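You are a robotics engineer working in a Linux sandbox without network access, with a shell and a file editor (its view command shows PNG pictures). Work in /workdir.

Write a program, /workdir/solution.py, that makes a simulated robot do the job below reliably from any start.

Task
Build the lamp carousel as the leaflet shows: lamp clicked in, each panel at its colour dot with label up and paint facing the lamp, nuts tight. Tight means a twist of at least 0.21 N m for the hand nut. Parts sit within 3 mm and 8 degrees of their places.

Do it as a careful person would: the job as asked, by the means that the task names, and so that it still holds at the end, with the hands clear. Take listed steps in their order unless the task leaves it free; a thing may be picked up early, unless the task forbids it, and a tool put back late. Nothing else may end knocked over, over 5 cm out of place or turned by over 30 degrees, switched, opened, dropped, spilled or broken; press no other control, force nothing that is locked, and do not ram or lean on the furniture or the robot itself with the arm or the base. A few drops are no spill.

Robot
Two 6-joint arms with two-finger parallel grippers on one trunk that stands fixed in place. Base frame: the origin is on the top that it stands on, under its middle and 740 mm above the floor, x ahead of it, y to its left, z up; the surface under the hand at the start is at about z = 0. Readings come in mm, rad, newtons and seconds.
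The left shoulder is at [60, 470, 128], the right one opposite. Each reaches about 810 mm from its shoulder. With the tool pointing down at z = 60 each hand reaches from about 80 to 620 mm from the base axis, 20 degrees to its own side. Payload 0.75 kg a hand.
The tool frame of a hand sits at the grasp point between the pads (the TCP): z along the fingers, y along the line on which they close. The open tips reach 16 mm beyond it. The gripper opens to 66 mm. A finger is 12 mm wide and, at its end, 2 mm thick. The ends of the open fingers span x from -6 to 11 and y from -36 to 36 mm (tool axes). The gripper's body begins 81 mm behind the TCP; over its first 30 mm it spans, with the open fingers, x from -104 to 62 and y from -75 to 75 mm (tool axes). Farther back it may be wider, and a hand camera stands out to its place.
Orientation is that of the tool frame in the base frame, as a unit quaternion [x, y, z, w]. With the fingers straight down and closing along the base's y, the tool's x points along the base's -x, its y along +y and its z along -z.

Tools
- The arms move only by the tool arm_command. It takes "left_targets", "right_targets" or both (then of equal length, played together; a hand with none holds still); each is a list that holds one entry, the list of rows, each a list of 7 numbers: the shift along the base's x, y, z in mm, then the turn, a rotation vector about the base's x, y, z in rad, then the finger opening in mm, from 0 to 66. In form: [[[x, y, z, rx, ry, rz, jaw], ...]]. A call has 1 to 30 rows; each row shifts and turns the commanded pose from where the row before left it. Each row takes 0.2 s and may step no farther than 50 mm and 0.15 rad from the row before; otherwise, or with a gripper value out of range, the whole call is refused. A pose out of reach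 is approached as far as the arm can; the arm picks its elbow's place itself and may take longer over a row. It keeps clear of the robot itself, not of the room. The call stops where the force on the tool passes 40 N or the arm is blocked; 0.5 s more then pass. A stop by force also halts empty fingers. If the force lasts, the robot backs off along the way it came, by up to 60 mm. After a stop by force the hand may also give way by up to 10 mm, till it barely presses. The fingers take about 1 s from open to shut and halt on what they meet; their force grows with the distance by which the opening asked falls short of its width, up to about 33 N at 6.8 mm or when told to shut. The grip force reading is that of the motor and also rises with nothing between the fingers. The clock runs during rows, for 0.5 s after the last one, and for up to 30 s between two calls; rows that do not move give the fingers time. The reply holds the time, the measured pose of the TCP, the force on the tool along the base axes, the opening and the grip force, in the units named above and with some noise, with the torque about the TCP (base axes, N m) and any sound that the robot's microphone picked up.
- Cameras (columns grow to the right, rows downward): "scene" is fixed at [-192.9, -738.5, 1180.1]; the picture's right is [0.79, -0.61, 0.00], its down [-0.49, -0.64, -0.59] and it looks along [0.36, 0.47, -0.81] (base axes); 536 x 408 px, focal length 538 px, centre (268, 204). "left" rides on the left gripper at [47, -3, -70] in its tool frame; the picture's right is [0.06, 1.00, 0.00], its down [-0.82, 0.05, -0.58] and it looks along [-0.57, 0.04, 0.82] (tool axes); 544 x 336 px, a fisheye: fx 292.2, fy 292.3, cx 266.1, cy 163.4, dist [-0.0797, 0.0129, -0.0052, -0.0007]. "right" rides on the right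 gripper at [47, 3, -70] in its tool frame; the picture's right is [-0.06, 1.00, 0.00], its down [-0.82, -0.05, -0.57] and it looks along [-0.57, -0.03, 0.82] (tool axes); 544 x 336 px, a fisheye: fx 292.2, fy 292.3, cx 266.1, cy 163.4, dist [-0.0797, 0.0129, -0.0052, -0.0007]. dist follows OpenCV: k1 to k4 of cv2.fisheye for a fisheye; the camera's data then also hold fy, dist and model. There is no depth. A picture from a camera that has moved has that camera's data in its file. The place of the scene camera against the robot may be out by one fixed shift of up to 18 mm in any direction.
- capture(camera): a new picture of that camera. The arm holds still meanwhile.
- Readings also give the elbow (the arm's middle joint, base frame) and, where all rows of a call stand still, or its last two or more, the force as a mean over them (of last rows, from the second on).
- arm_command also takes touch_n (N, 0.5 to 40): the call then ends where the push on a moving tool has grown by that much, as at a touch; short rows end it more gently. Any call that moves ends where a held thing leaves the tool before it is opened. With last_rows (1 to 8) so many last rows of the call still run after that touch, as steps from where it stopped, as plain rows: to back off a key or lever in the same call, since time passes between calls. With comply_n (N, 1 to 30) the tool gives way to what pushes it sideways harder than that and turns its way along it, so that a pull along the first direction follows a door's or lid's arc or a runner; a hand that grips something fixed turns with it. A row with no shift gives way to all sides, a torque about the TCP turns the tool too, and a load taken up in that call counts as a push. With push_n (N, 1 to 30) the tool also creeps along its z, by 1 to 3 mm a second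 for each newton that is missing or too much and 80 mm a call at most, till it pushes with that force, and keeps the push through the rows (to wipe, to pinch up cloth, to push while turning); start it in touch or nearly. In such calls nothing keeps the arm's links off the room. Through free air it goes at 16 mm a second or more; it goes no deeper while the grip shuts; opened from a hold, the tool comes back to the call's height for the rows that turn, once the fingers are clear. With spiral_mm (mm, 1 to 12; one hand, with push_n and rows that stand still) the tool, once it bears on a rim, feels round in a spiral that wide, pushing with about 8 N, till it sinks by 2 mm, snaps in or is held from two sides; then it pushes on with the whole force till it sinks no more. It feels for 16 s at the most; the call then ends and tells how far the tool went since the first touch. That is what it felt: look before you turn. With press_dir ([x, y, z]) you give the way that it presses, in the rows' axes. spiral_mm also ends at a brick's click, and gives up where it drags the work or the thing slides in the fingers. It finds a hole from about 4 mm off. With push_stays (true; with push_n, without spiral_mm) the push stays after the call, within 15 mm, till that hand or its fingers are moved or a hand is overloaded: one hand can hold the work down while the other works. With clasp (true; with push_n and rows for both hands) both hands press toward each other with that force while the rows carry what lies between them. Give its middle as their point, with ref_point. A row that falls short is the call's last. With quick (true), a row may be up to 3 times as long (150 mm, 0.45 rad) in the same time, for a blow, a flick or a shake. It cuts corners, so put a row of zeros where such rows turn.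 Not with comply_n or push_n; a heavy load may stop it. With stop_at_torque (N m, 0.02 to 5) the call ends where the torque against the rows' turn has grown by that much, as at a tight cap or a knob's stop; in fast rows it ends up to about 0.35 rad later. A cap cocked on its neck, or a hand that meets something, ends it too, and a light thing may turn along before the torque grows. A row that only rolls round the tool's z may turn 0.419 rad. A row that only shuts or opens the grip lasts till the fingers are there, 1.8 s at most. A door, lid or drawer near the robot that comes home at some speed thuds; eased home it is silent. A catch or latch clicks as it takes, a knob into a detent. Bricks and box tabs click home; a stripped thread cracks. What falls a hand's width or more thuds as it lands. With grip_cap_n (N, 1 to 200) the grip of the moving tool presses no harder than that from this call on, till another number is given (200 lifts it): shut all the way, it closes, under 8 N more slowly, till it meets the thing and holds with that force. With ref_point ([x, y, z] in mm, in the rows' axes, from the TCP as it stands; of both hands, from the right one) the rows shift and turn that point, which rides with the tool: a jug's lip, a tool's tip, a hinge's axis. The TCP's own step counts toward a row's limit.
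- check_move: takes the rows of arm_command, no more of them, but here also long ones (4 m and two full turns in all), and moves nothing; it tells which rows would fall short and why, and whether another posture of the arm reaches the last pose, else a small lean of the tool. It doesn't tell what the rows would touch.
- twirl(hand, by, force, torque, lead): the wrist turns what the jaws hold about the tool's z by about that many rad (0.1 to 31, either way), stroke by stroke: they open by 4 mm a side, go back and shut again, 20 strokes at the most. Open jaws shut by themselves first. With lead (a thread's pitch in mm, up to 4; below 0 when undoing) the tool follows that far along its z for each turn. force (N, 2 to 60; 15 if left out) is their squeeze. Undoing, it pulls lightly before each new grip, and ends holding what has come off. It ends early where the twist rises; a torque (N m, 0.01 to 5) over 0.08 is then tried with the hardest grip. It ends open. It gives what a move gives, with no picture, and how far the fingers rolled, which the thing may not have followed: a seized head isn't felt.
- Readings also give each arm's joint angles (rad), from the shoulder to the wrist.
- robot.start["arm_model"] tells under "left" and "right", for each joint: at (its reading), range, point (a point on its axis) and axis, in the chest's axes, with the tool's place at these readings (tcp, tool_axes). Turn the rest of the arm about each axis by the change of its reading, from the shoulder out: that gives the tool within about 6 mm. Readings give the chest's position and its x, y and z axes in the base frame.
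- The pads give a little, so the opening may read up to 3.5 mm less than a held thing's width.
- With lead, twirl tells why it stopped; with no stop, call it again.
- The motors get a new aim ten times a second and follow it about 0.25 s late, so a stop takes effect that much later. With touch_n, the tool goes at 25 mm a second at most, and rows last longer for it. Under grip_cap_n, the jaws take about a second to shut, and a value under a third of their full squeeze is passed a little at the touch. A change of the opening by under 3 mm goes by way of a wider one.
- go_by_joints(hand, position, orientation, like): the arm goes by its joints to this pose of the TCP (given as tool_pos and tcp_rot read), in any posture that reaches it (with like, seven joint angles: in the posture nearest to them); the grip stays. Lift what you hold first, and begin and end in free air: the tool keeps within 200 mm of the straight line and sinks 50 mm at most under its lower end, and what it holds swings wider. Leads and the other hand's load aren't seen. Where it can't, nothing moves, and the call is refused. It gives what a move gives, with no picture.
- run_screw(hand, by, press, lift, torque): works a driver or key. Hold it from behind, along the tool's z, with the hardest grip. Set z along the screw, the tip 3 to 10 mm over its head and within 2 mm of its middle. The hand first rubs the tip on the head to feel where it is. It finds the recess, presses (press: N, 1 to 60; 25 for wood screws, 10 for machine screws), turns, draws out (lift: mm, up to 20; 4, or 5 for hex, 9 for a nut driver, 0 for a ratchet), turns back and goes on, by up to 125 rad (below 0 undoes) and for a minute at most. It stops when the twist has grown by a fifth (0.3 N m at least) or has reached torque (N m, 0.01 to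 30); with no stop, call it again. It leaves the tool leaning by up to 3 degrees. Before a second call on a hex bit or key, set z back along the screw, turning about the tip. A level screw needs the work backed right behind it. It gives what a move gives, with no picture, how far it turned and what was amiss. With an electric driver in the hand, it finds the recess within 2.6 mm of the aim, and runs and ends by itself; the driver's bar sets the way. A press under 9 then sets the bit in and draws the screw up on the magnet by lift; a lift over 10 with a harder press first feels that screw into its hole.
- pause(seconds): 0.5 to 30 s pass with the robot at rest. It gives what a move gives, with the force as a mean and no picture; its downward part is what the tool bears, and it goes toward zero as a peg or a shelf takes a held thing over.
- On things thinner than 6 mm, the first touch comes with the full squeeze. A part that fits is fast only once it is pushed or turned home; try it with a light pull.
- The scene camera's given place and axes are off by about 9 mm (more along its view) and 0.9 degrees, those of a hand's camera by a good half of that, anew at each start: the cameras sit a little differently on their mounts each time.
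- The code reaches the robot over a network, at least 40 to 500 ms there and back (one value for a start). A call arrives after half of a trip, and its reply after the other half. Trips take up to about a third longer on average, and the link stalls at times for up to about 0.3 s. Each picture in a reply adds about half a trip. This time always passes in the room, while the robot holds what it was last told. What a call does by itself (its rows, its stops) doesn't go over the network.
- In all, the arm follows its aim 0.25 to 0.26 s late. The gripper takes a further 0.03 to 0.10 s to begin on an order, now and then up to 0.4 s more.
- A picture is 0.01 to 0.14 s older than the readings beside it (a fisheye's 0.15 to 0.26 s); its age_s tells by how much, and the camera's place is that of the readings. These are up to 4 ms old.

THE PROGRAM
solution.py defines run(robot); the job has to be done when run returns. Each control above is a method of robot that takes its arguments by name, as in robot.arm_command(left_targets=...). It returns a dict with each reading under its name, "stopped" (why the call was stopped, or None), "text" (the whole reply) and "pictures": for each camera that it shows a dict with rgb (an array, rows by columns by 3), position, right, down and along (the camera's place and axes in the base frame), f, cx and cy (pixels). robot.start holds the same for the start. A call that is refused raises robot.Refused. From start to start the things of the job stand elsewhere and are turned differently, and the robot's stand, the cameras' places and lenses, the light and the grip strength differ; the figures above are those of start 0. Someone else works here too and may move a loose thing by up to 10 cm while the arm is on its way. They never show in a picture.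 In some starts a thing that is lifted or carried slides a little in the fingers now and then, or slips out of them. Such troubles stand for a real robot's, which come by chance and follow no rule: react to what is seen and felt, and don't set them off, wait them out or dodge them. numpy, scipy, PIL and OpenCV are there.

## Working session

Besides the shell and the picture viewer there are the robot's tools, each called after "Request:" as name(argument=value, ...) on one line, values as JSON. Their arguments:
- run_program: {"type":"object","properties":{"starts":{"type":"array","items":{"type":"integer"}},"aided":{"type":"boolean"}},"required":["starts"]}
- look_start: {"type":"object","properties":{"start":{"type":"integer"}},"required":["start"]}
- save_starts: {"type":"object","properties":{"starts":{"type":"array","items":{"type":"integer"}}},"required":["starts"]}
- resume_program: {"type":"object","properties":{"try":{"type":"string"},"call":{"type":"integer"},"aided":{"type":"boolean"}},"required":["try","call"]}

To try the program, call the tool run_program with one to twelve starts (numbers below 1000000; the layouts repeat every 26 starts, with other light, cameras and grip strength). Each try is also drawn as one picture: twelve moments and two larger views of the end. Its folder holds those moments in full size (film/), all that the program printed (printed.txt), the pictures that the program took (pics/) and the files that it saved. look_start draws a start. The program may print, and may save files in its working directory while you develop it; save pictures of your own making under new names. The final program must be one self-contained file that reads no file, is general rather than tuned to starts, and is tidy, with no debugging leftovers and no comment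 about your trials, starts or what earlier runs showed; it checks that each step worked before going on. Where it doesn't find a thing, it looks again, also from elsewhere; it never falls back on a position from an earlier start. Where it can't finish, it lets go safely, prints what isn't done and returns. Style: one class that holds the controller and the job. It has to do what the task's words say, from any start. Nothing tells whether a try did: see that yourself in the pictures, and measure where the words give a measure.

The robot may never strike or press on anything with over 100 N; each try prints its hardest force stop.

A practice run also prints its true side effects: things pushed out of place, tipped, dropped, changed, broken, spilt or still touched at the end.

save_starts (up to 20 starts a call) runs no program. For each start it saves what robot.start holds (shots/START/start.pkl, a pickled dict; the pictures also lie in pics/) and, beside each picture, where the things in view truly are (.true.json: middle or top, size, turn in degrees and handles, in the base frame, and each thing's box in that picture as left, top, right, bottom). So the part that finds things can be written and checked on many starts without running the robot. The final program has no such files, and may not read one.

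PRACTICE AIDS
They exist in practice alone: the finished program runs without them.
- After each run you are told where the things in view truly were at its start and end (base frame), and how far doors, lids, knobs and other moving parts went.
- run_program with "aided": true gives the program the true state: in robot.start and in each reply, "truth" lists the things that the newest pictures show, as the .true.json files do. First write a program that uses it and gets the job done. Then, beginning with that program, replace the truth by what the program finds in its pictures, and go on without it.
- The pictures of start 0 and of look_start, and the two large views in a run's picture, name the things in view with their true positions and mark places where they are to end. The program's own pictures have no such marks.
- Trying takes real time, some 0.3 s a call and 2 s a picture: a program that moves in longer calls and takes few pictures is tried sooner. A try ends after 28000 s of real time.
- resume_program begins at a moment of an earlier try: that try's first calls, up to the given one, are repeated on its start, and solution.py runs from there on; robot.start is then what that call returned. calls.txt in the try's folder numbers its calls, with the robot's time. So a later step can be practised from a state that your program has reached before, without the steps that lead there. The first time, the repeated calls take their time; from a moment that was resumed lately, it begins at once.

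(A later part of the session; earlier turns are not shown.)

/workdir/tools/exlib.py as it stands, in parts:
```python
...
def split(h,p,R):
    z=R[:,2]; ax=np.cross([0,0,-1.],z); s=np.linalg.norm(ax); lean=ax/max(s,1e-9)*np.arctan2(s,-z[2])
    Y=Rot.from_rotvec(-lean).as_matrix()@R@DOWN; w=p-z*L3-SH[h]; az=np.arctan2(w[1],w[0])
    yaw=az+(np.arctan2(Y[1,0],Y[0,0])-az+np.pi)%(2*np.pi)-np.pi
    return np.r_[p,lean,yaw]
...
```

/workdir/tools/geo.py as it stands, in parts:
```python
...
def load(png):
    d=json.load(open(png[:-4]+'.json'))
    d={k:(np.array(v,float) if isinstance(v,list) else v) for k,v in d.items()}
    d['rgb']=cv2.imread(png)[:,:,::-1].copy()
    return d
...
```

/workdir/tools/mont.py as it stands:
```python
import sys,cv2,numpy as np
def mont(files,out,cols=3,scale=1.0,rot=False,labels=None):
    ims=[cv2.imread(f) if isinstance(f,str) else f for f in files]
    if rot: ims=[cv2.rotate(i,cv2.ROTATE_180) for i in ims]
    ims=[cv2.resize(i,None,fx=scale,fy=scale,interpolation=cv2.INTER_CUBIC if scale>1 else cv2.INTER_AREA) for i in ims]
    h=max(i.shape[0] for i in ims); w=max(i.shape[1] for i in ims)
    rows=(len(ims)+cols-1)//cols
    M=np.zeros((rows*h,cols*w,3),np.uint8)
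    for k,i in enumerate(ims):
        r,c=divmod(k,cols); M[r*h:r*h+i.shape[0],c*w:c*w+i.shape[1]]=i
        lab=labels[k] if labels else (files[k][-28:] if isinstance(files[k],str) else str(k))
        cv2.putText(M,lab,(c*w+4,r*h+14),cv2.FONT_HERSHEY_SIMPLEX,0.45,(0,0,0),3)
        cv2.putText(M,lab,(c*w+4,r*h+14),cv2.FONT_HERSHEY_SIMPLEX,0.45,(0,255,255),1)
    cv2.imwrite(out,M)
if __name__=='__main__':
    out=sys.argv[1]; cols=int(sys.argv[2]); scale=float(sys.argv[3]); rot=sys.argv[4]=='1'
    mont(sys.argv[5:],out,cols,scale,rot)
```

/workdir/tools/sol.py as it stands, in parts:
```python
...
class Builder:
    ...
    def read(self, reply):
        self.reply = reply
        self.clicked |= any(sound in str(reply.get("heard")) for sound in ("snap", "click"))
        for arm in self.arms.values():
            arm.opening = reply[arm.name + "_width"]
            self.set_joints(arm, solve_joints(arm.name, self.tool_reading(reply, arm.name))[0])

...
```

```bash
cd /workdir; cmp solution.py bak/final_044.py && echo same; ls runs/044_start327 runs/044_start327/film; for s in 327 290 291 292 293 295 296 297 298 299 306 307; do echo "== $s"; grep -n -i 'thud\|left the tool\|crack\|snap\|click' runs/044_start$s/calls.txt | cut -c1-170 | head -8; done; head -3 runs/044_start327/calls.txt | cut -c1-200
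cat > tmp/judge.py <<'E'
import numpy as np
D={
327:"344 -65 175|273 -97 115,338 -142 175,408 -110 -125,415 -32 -65,351 13 -5,281 -19 55|345 -64,344 -64,344 -64|397 12,252 -56,383 -149,397 12,251 -56,383 -149|346 -65 172",
290:"284 -22 -89|324 -89 -149,363 -20 -89,322 47 -28,244 46 31,207 -23 91,246 -90 151|284 -22,285 -21,284 -21|203 24,364 27,287 -114,286 -115,203 23,364 26|284 -12 -87",
291:"264 -6 -88|306 -72 -148,343 -4 -88,301 62 -28,223 60 32,187 -9 91,228 -76 152|265 -7,265 -7,264 -6|268 -99,344 43,183 38,267 -99,183 38,344 42|267 -5 -90",
292:"238 48 3|303 90 -57,233 126 3,168 82 63,173 5 123,243 -30 -177,308 13 -117|238 49,238 48,238 48|196 -35,331 54,187 126,331 53,196 -35,187 126|237 39 -2",
293:"205 -34 -87|247 -100 -147,283 -30 -87,241 36 -26,163 31 33,127 -37 93,170 -103 153|206 -34,205 -33,205 -33|122 9,210 -126,283 17,210 -127,283 17,122 9|210 -27 -92",
295:"253 -16 -86|296 -80 -146,330 -10 -86,287 54 -26,209 49 34,175 -20 94,218 -86 154|253 -15,253 -15,253 -16|259 -108,170 26,331 36,259 -109,330 36,170 25|254 -12 -88",
296:"285 -1 -91|324 -69 -150,363 -1 -90,325 66 -30,248 67 29,208 0 89,246 -68 149|286 -1,285 -1,285 -1|206 47,367 45,284 -93,284 -94,367 45,205 47|285 0 -90",
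297:"212 32 -96|245 -38 -155,290 25 -95,257 96 -35,180 103 24,134 40 84,166 -31 144|212 33,212 33,212 33|203 -60,137 87,297 71,203 -60,136 86,297 71|215 34 -90",
298:"282 -2 -94|317 -72 -155,360 -8 -94,326 63 -34,248 69 26,205 5 86,238 -66 146|282 -2,282 -2,282 -2|206 51,367 39,276 -94,206 51,366 39,275 -94|285 0 -90",
299:"277 42 -95|311 -29 -154,355 35 -94,321 106 -34,243 111 26,199 48 86,233 -23 146|277 42,277 42,277 42|361 81,270 -51,201 95,200 94,269 -51,361 81|284 42 -88",
306:"322 -23 -87|364 -89 -147,400 -20 -87,358 47 -27,280 42 33,245 -27 92,286 -92 152|322 -23,322 -22,322 -22|401 27,327 -115,240 20,327 -116,400 27,240 20|322 -19 -86",
307:"277 1 -97|308 -71 -157,354 -8 -97,324 63 -37,247 73 23,200 10 83,230 -61 142|278 1,278 1,277 1|363 37,266 -92,203 58,363 37,265 -92,203 57|285 0 -90"}
u=lambda a:np.stack([np.cos(np.radians(a)),np.sin(np.radians(a))],-1); w=lambda a:(a+180)%360-180
for s,l in D.items():
    b,p,c,r,b0=[np.array([[float(v) for v in q.split()] for q in g.split(',')]) for g in l.split('|')]; b,b0=b[0],b0[0]
    a=b[2]+np.arange(-1,5)*60
    rods=b[:2]+93*u(b[2]+90+np.array([30,150,270]))
    print(s,'panel %.1f mm %.0f deg'%(np.hypot(*(p[:,:2]-b[:2]-78*u(a+90)).T).max(),abs(w(p[:,2]-a)).max()),'centre %.1f'%np.hypot(*(c-b[:2]).T).max(),'rods %.1f'%np.linalg.norm(r[:,None]-rods,axis=2).min(1).max(),'| base moved %.0f mm %.0f deg'%(np.hypot(*(b-b0)[:2]),abs(w(b[2]-b0[2]))))
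E
python3 tmp/judge.py
```

```text
same
runs/044_start327:
calls.txt
film
film.png
pics
printed.txt
solution.py

runs/044_start327/film:
00_0s.png
01_54s.png
02_113s.png
03_207s.png
04_334s.png
05_510s.png
06_755s.png
07_936s.png
08_1153s.png
09_1502s.png
10_1852s.png
11_2210s.png
== 327
== 290
== 291
== 292
== 293
== 295
== 296
== 297
== 298
== 299
== 306
== 307
1 0.9 s go_by_joints
2 3.4 s arm_command
3 4.2 s go_by_joints
327 panel 1.5 mm 0 deg centre 1.4 rods 1.1 | base moved 2 mm 3 deg
290 panel 1.2 mm 1 deg centre 1.4 rods 1.7 | base moved 10 mm 2 deg
291 panel 1.3 mm 1 deg centre 1.4 rods 1.7 | base moved 3 mm 2 deg
292 panel 1.5 mm 0 deg centre 1.0 rods 1.1 | base moved 9 mm 5 deg
293 panel 1.1 mm 1 deg centre 1.0 rods 0.9 | base moved 9 mm 5 deg
295 panel 1.5 mm 0 deg centre 1.0 rods 1.4 | base moved 4 mm 2 deg
296 panel 1.4 mm 1 deg centre 1.0 rods 1.2 | base moved 1 mm 1 deg
297 panel 1.8 mm 1 deg centre 1.0 rods 1.2 | base moved 4 mm 6 deg
298 panel 1.8 mm 1 deg centre 0.0 rods 1.5 | base moved 4 mm 4 deg
299 panel 2.0 mm 1 deg centre 0.0 rods 1.6 | base moved 7 mm 7 deg
306 panel 1.1 mm 1 deg centre 1.0 rods 1.2 | base moved 4 mm 1 deg
307 panel 0.7 mm 1 deg centre 1.0 rods 1.1 | base moved 8 mm 7 deg
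```

View /workdir/runs/044_start327/film.png

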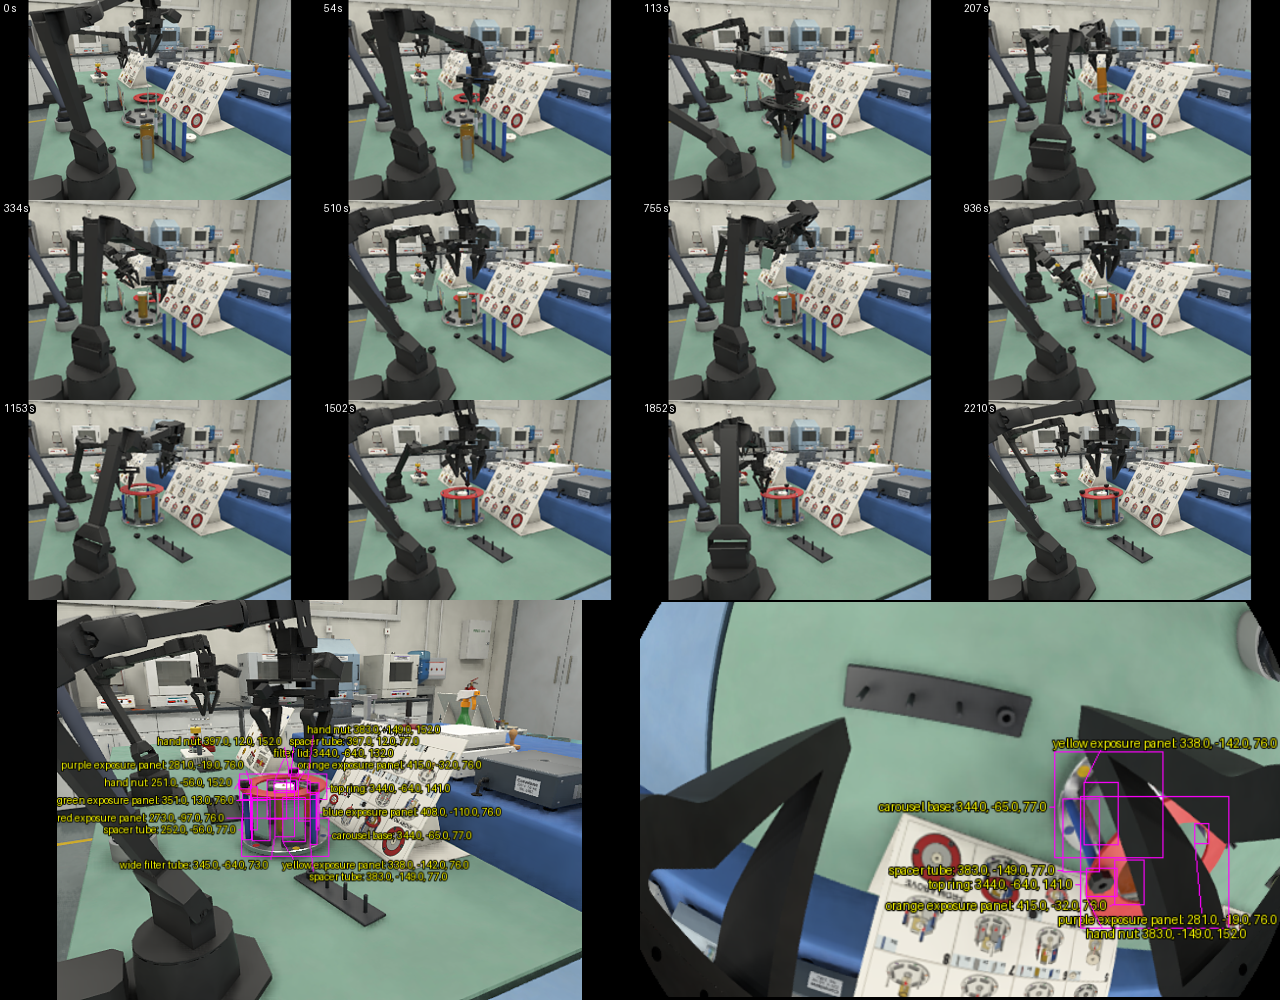

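```bash
cd /workdir; ls runs/044_start327/pics | tail -4; python3 - <<'E'
import glob,re,sys,cv2
sys.path.insert(0,'tools')
from mont import mont
fs=[];lb=[]
for s in (327,291,293,298,299):
    p=sorted([f for f in glob.glob(f'runs/044_start{s}/pics/*') if f[-3:] in('png','jpg') and 'scene' not in f],key=lambda f:int(re.findall(r'(\d+)_\w+\.',f.split('/')[-1])[0]))
    for f in (p[-6],p[-4],p[-2]): fs.append(f); lb.append(f'{s} {f.split("/")[-1]}')
mont(fs,'tmp/m.png',3,1.0,True,lb)
E
```

```text
994_right.json
994_right.png
998_right.json
998_right.png
```

View /workdir/tmp/m.png

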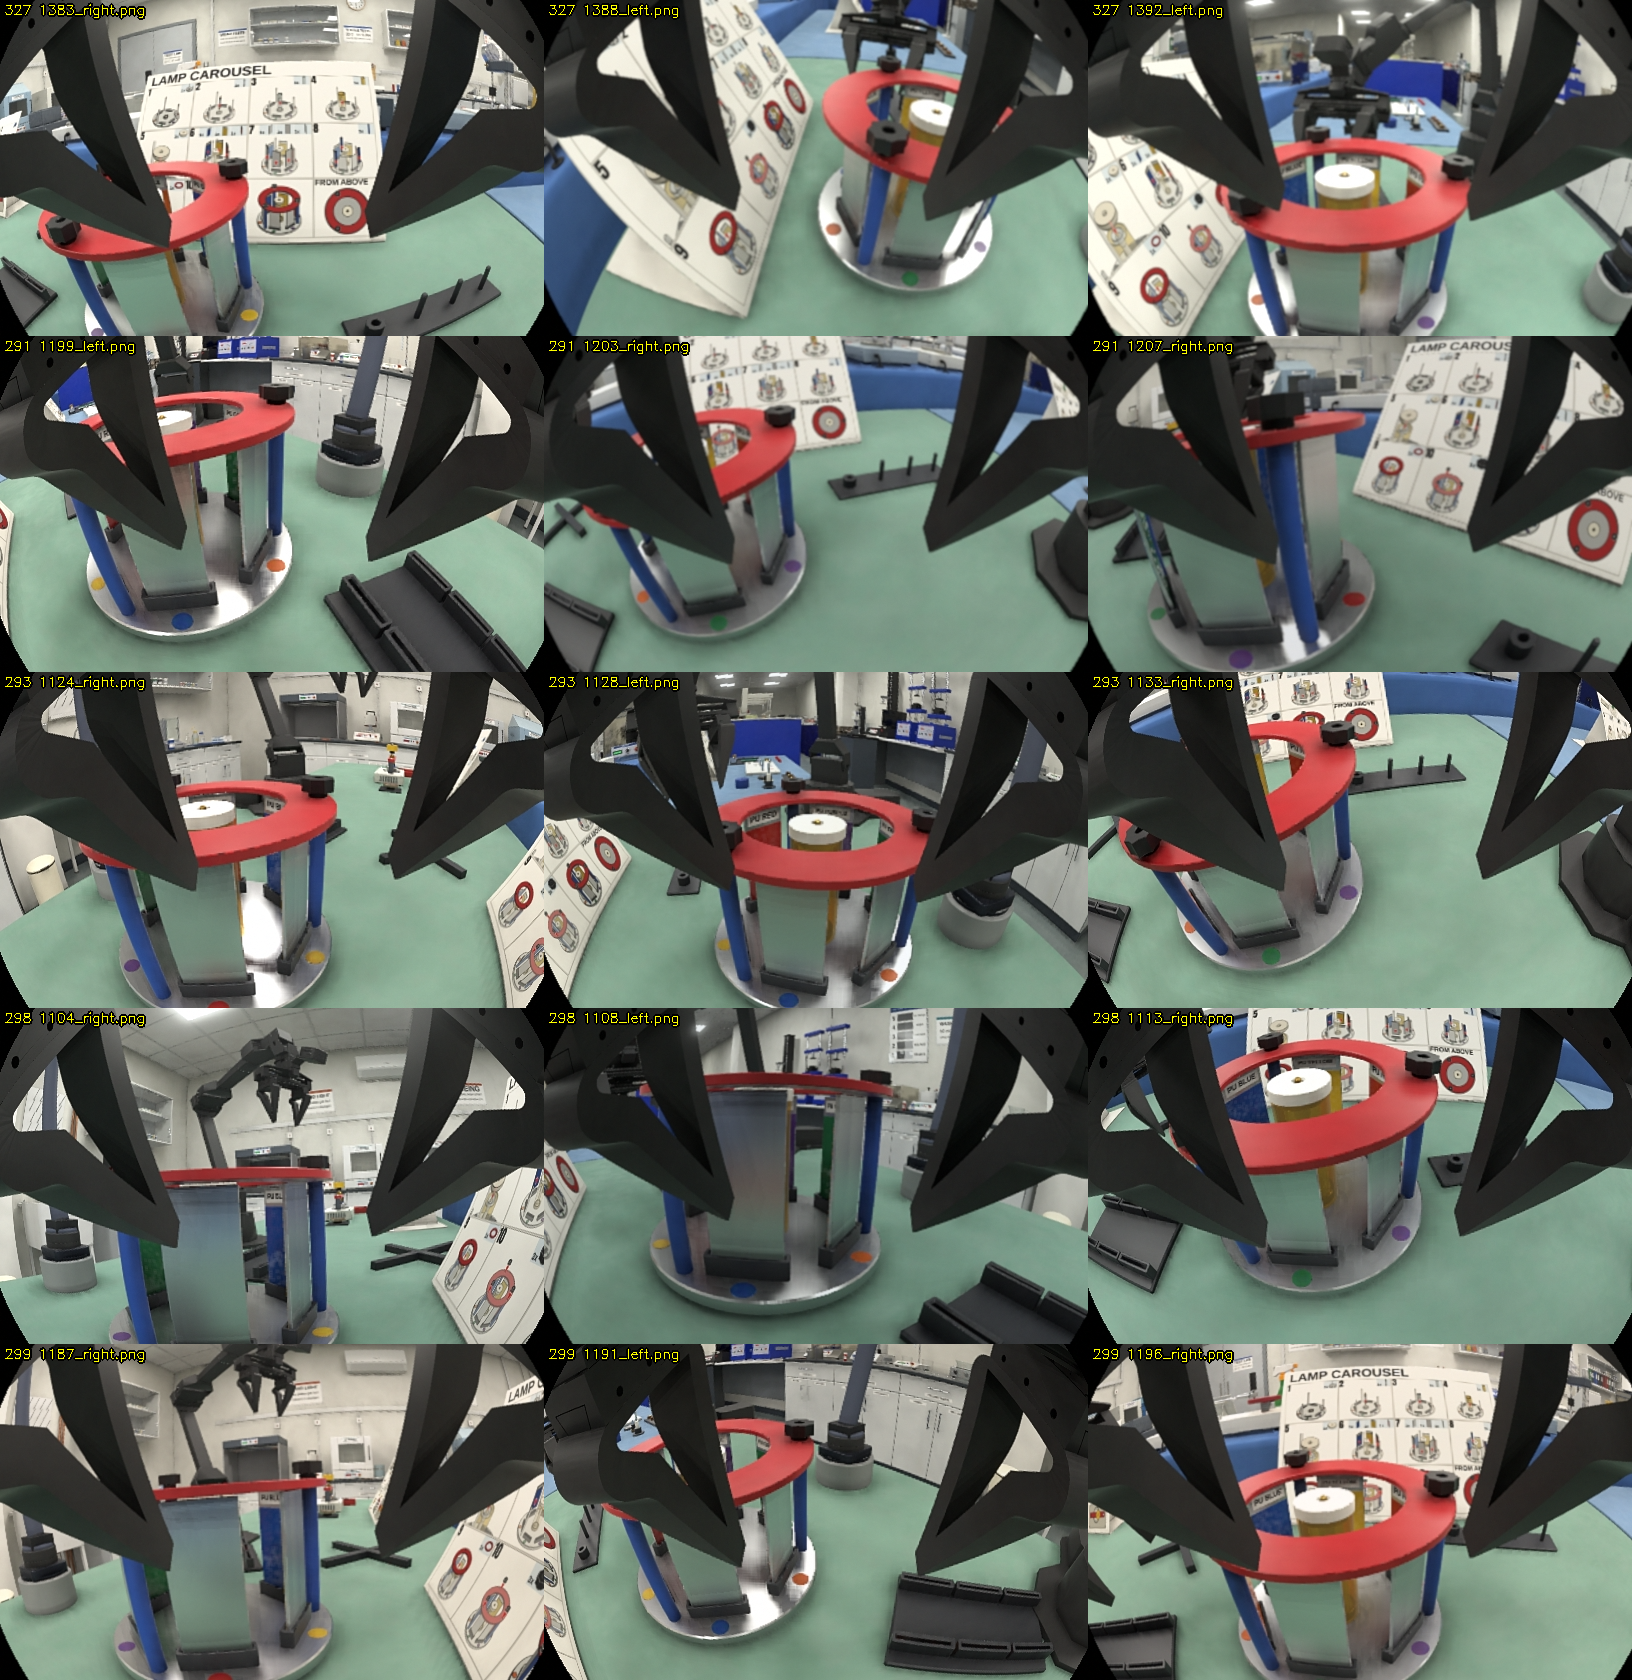

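```bash
cd /workdir; for s in 327 291 293 298 299; do echo == $s; grep -v 'arm_command$\|capture$' runs/044_start$s/calls.txt | cut -c1-120 | tr '\n' ';'; echo; done; cat runs/044_start327/pics/994_right.json | head -c 600
python3 - <<'E'
import glob,re,sys,cv2
sys.path.insert(0,'tools')
from mont import mont
fs=[];lb=[]
for s in (327,291,293,298,299):
    p=sorted([f for f in glob.glob(f'runs/044_start{s}/pics/*.png') if 'scene' not in f and '/000_' not in f],key=lambda f:int(f.split('/')[-1].split('_')[0]))
    L=open(f'runs/044_start{s}/calls.txt').read().splitlines(); last=0
    print(s,len(p),sum('capture' in l for l in L))
    for i,l in enumerate(L):
        if 'go_by_joints' in l and i>30 and i>last+12:
            last=i; k=sum('capture' in x for x in L[:i]); fs.append(p[k-1]); lb.append(f'{s} call {i} pic {k-1}')
mont(fs,'tmp/m.png',3,1.0,True,lb)
E
```

```text
== 327
1 0.9 s go_by_joints;3 4.2 s go_by_joints;402 613.2 s go_by_joints;414 638.9 s go_by_joints;
== 291
1 0.9 s go_by_joints;3 5.9 s go_by_joints;165 309.4 s go_by_joints;167 313.8 s go_by_joints;614 1059.7 s go_by_joints;616 1064.9 s go_by_joints;
== 293
1 0.9 s go_by_joints;3 6.0 s go_by_joints;427 760.0 s go_by_joints;439 788.6 s go_by_joints;
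== 298
1 0.9 s go_by_joints;3 5.9 s go_by_joints;293 454.0 s go_by_joints;295 458.6 s go_by_joints;
== 299
1 1.1 s go_by_joints;3 5.9 s go_by_joints;823 1764.6 s go_by_joints;835 1797.8 s go_by_joints;
{"position": [345.2, -245.7, 320.1], "right": [-0.9993, -0.0355, -0.0151], "down": [-0.0344, 0.6403, 0.7673], "along": [-0.0175, 0.7673, -0.6411], "f": 292.2, "cx": 266.1, "cy": 163.4, "fy": 292.3, "dist": [-0.0797, 0.0129, -0.0052, -0.0007], "model": "fisheye", "age_s": 0.22}327 357 357
291 329 329
293 275 275
298 282 282
299 310 310
```

View /workdir/tmp/m.png

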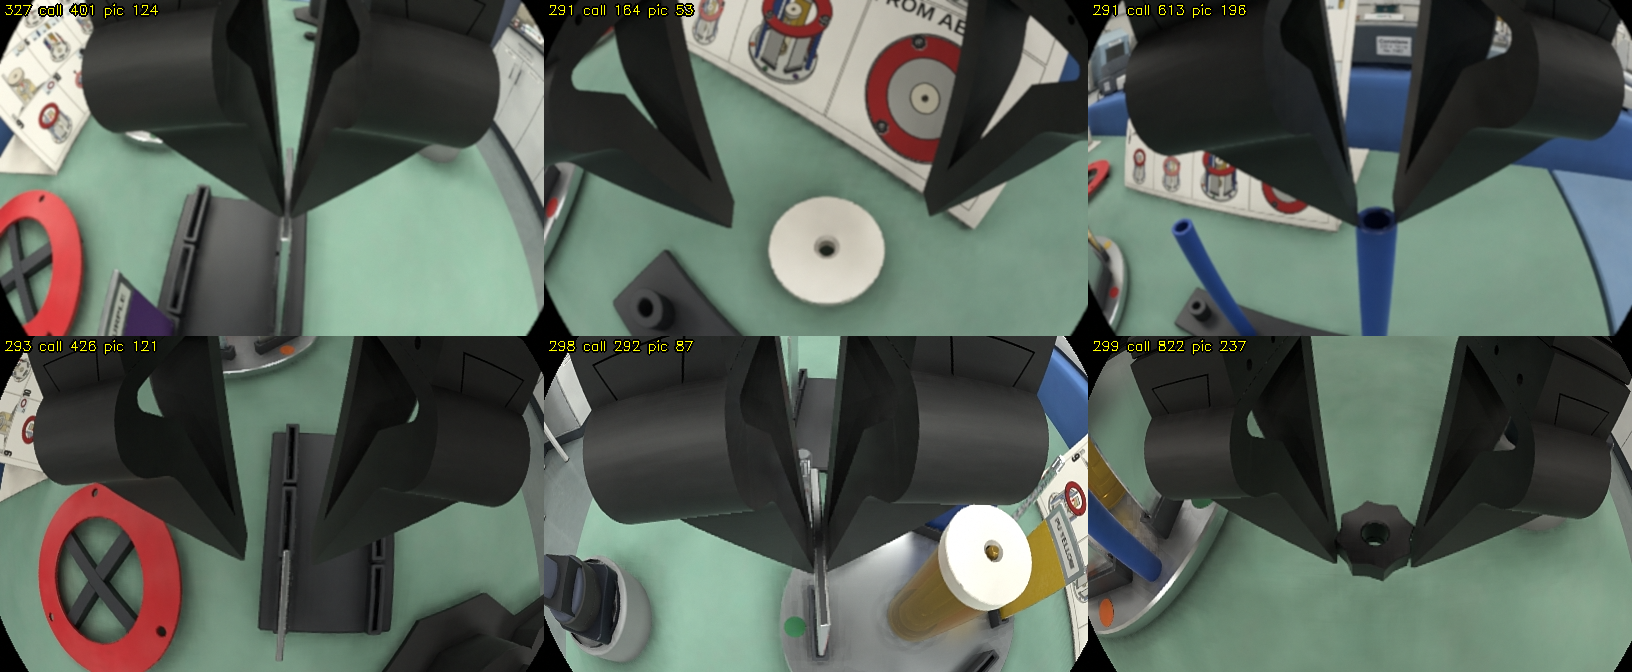

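```bash
cd /workdir; python3 - <<'E'
import glob,json,sys,cv2,numpy as np
sys.path.insert(0,'tools')
from mont import mont
fs=[];lb=[]
for s,P,C,lo,hi in ((327,(351,13),(344,-65),170,260),(293,(170,-103),(205,-34),150,215),(298,(317,-72),(282,-2),125,215)):
    p=sorted([f for f in glob.glob(f'runs/044_start{s}/pics/*.png') if 'scene' not in f and '/000_' not in f],key=lambda f:int(f.split('/')[-1].split('_')[0]))[lo:hi]
    n=np.r_[np.subtract(C,P),0]/78.; sc=[]
    for f in p:
        j=json.load(open(f[:-3]+'json')); d=np.r_[P,110]-j['position']; r=np.linalg.norm(d); d/=r
        sc.append(-abs(-d@n-0.72)*2-3*abs(d@j['right'])-2*abs(d@j['down']+0.15)+d@j['along']-r/800)
    for k in np.argsort(sc)[::-1][:3]: fs.append(p[k]); lb.append(f'{s} {p[k].split("/")[-1]}')
mont(fs,'tmp/m.png',3,1.1,True,lb)
E
grep -n 'open(\|pickle\|import \|truth\|note(\|print(' solution.py
```

```text
7:from contextlib import suppress
8:from functools import lru_cache
9:from itertools import product
10:from types import SimpleNamespace as Record
12:import cv2
13:import numpy as np
14:from scipy.optimize import linear_sum_assignment
15:from scipy.spatial.transform import Rotation
1652:        print(f"The {panel.name} still leans in its slot.")
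2451:                print(f"Trying again: {mishap}.")
2514:            print("The carousel is built.")
2516:            print(f"Stopped: {reason}. Not done: {', '.join(self.to_do)}.")
```

View /workdir/tmp/m.png

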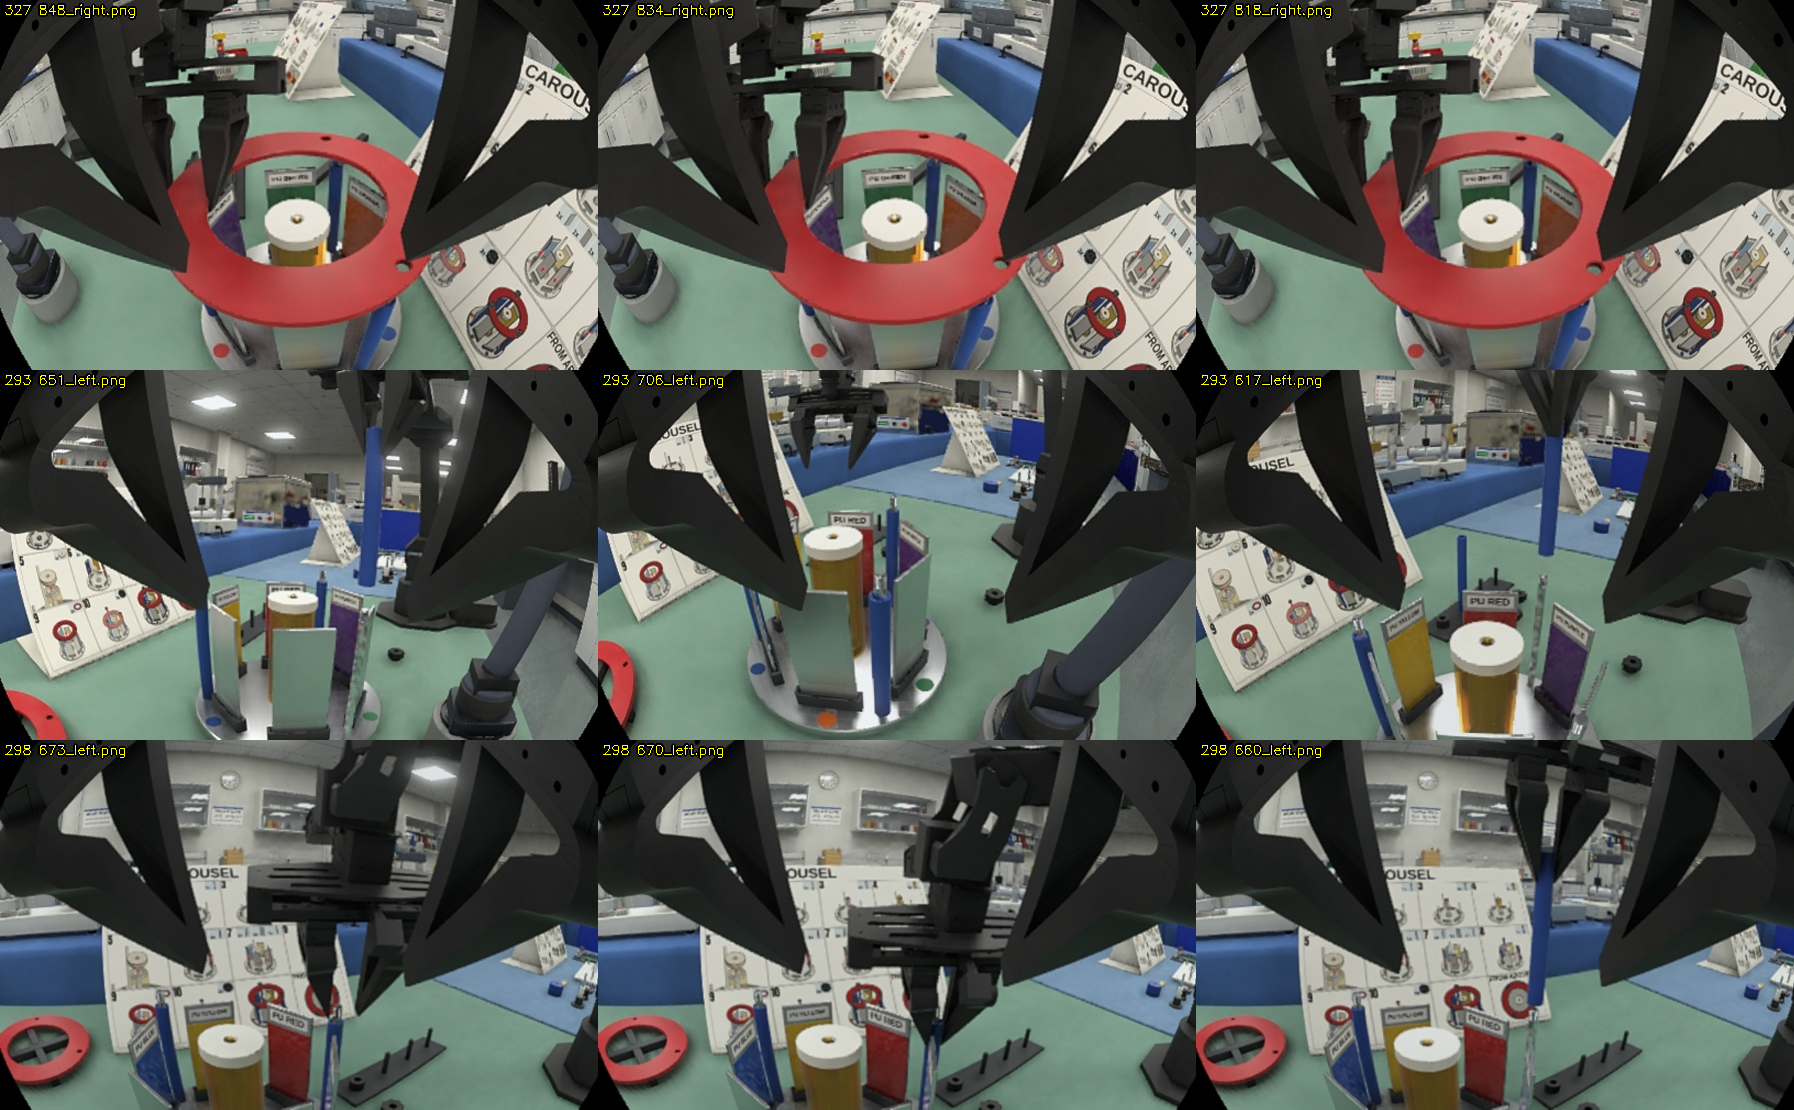

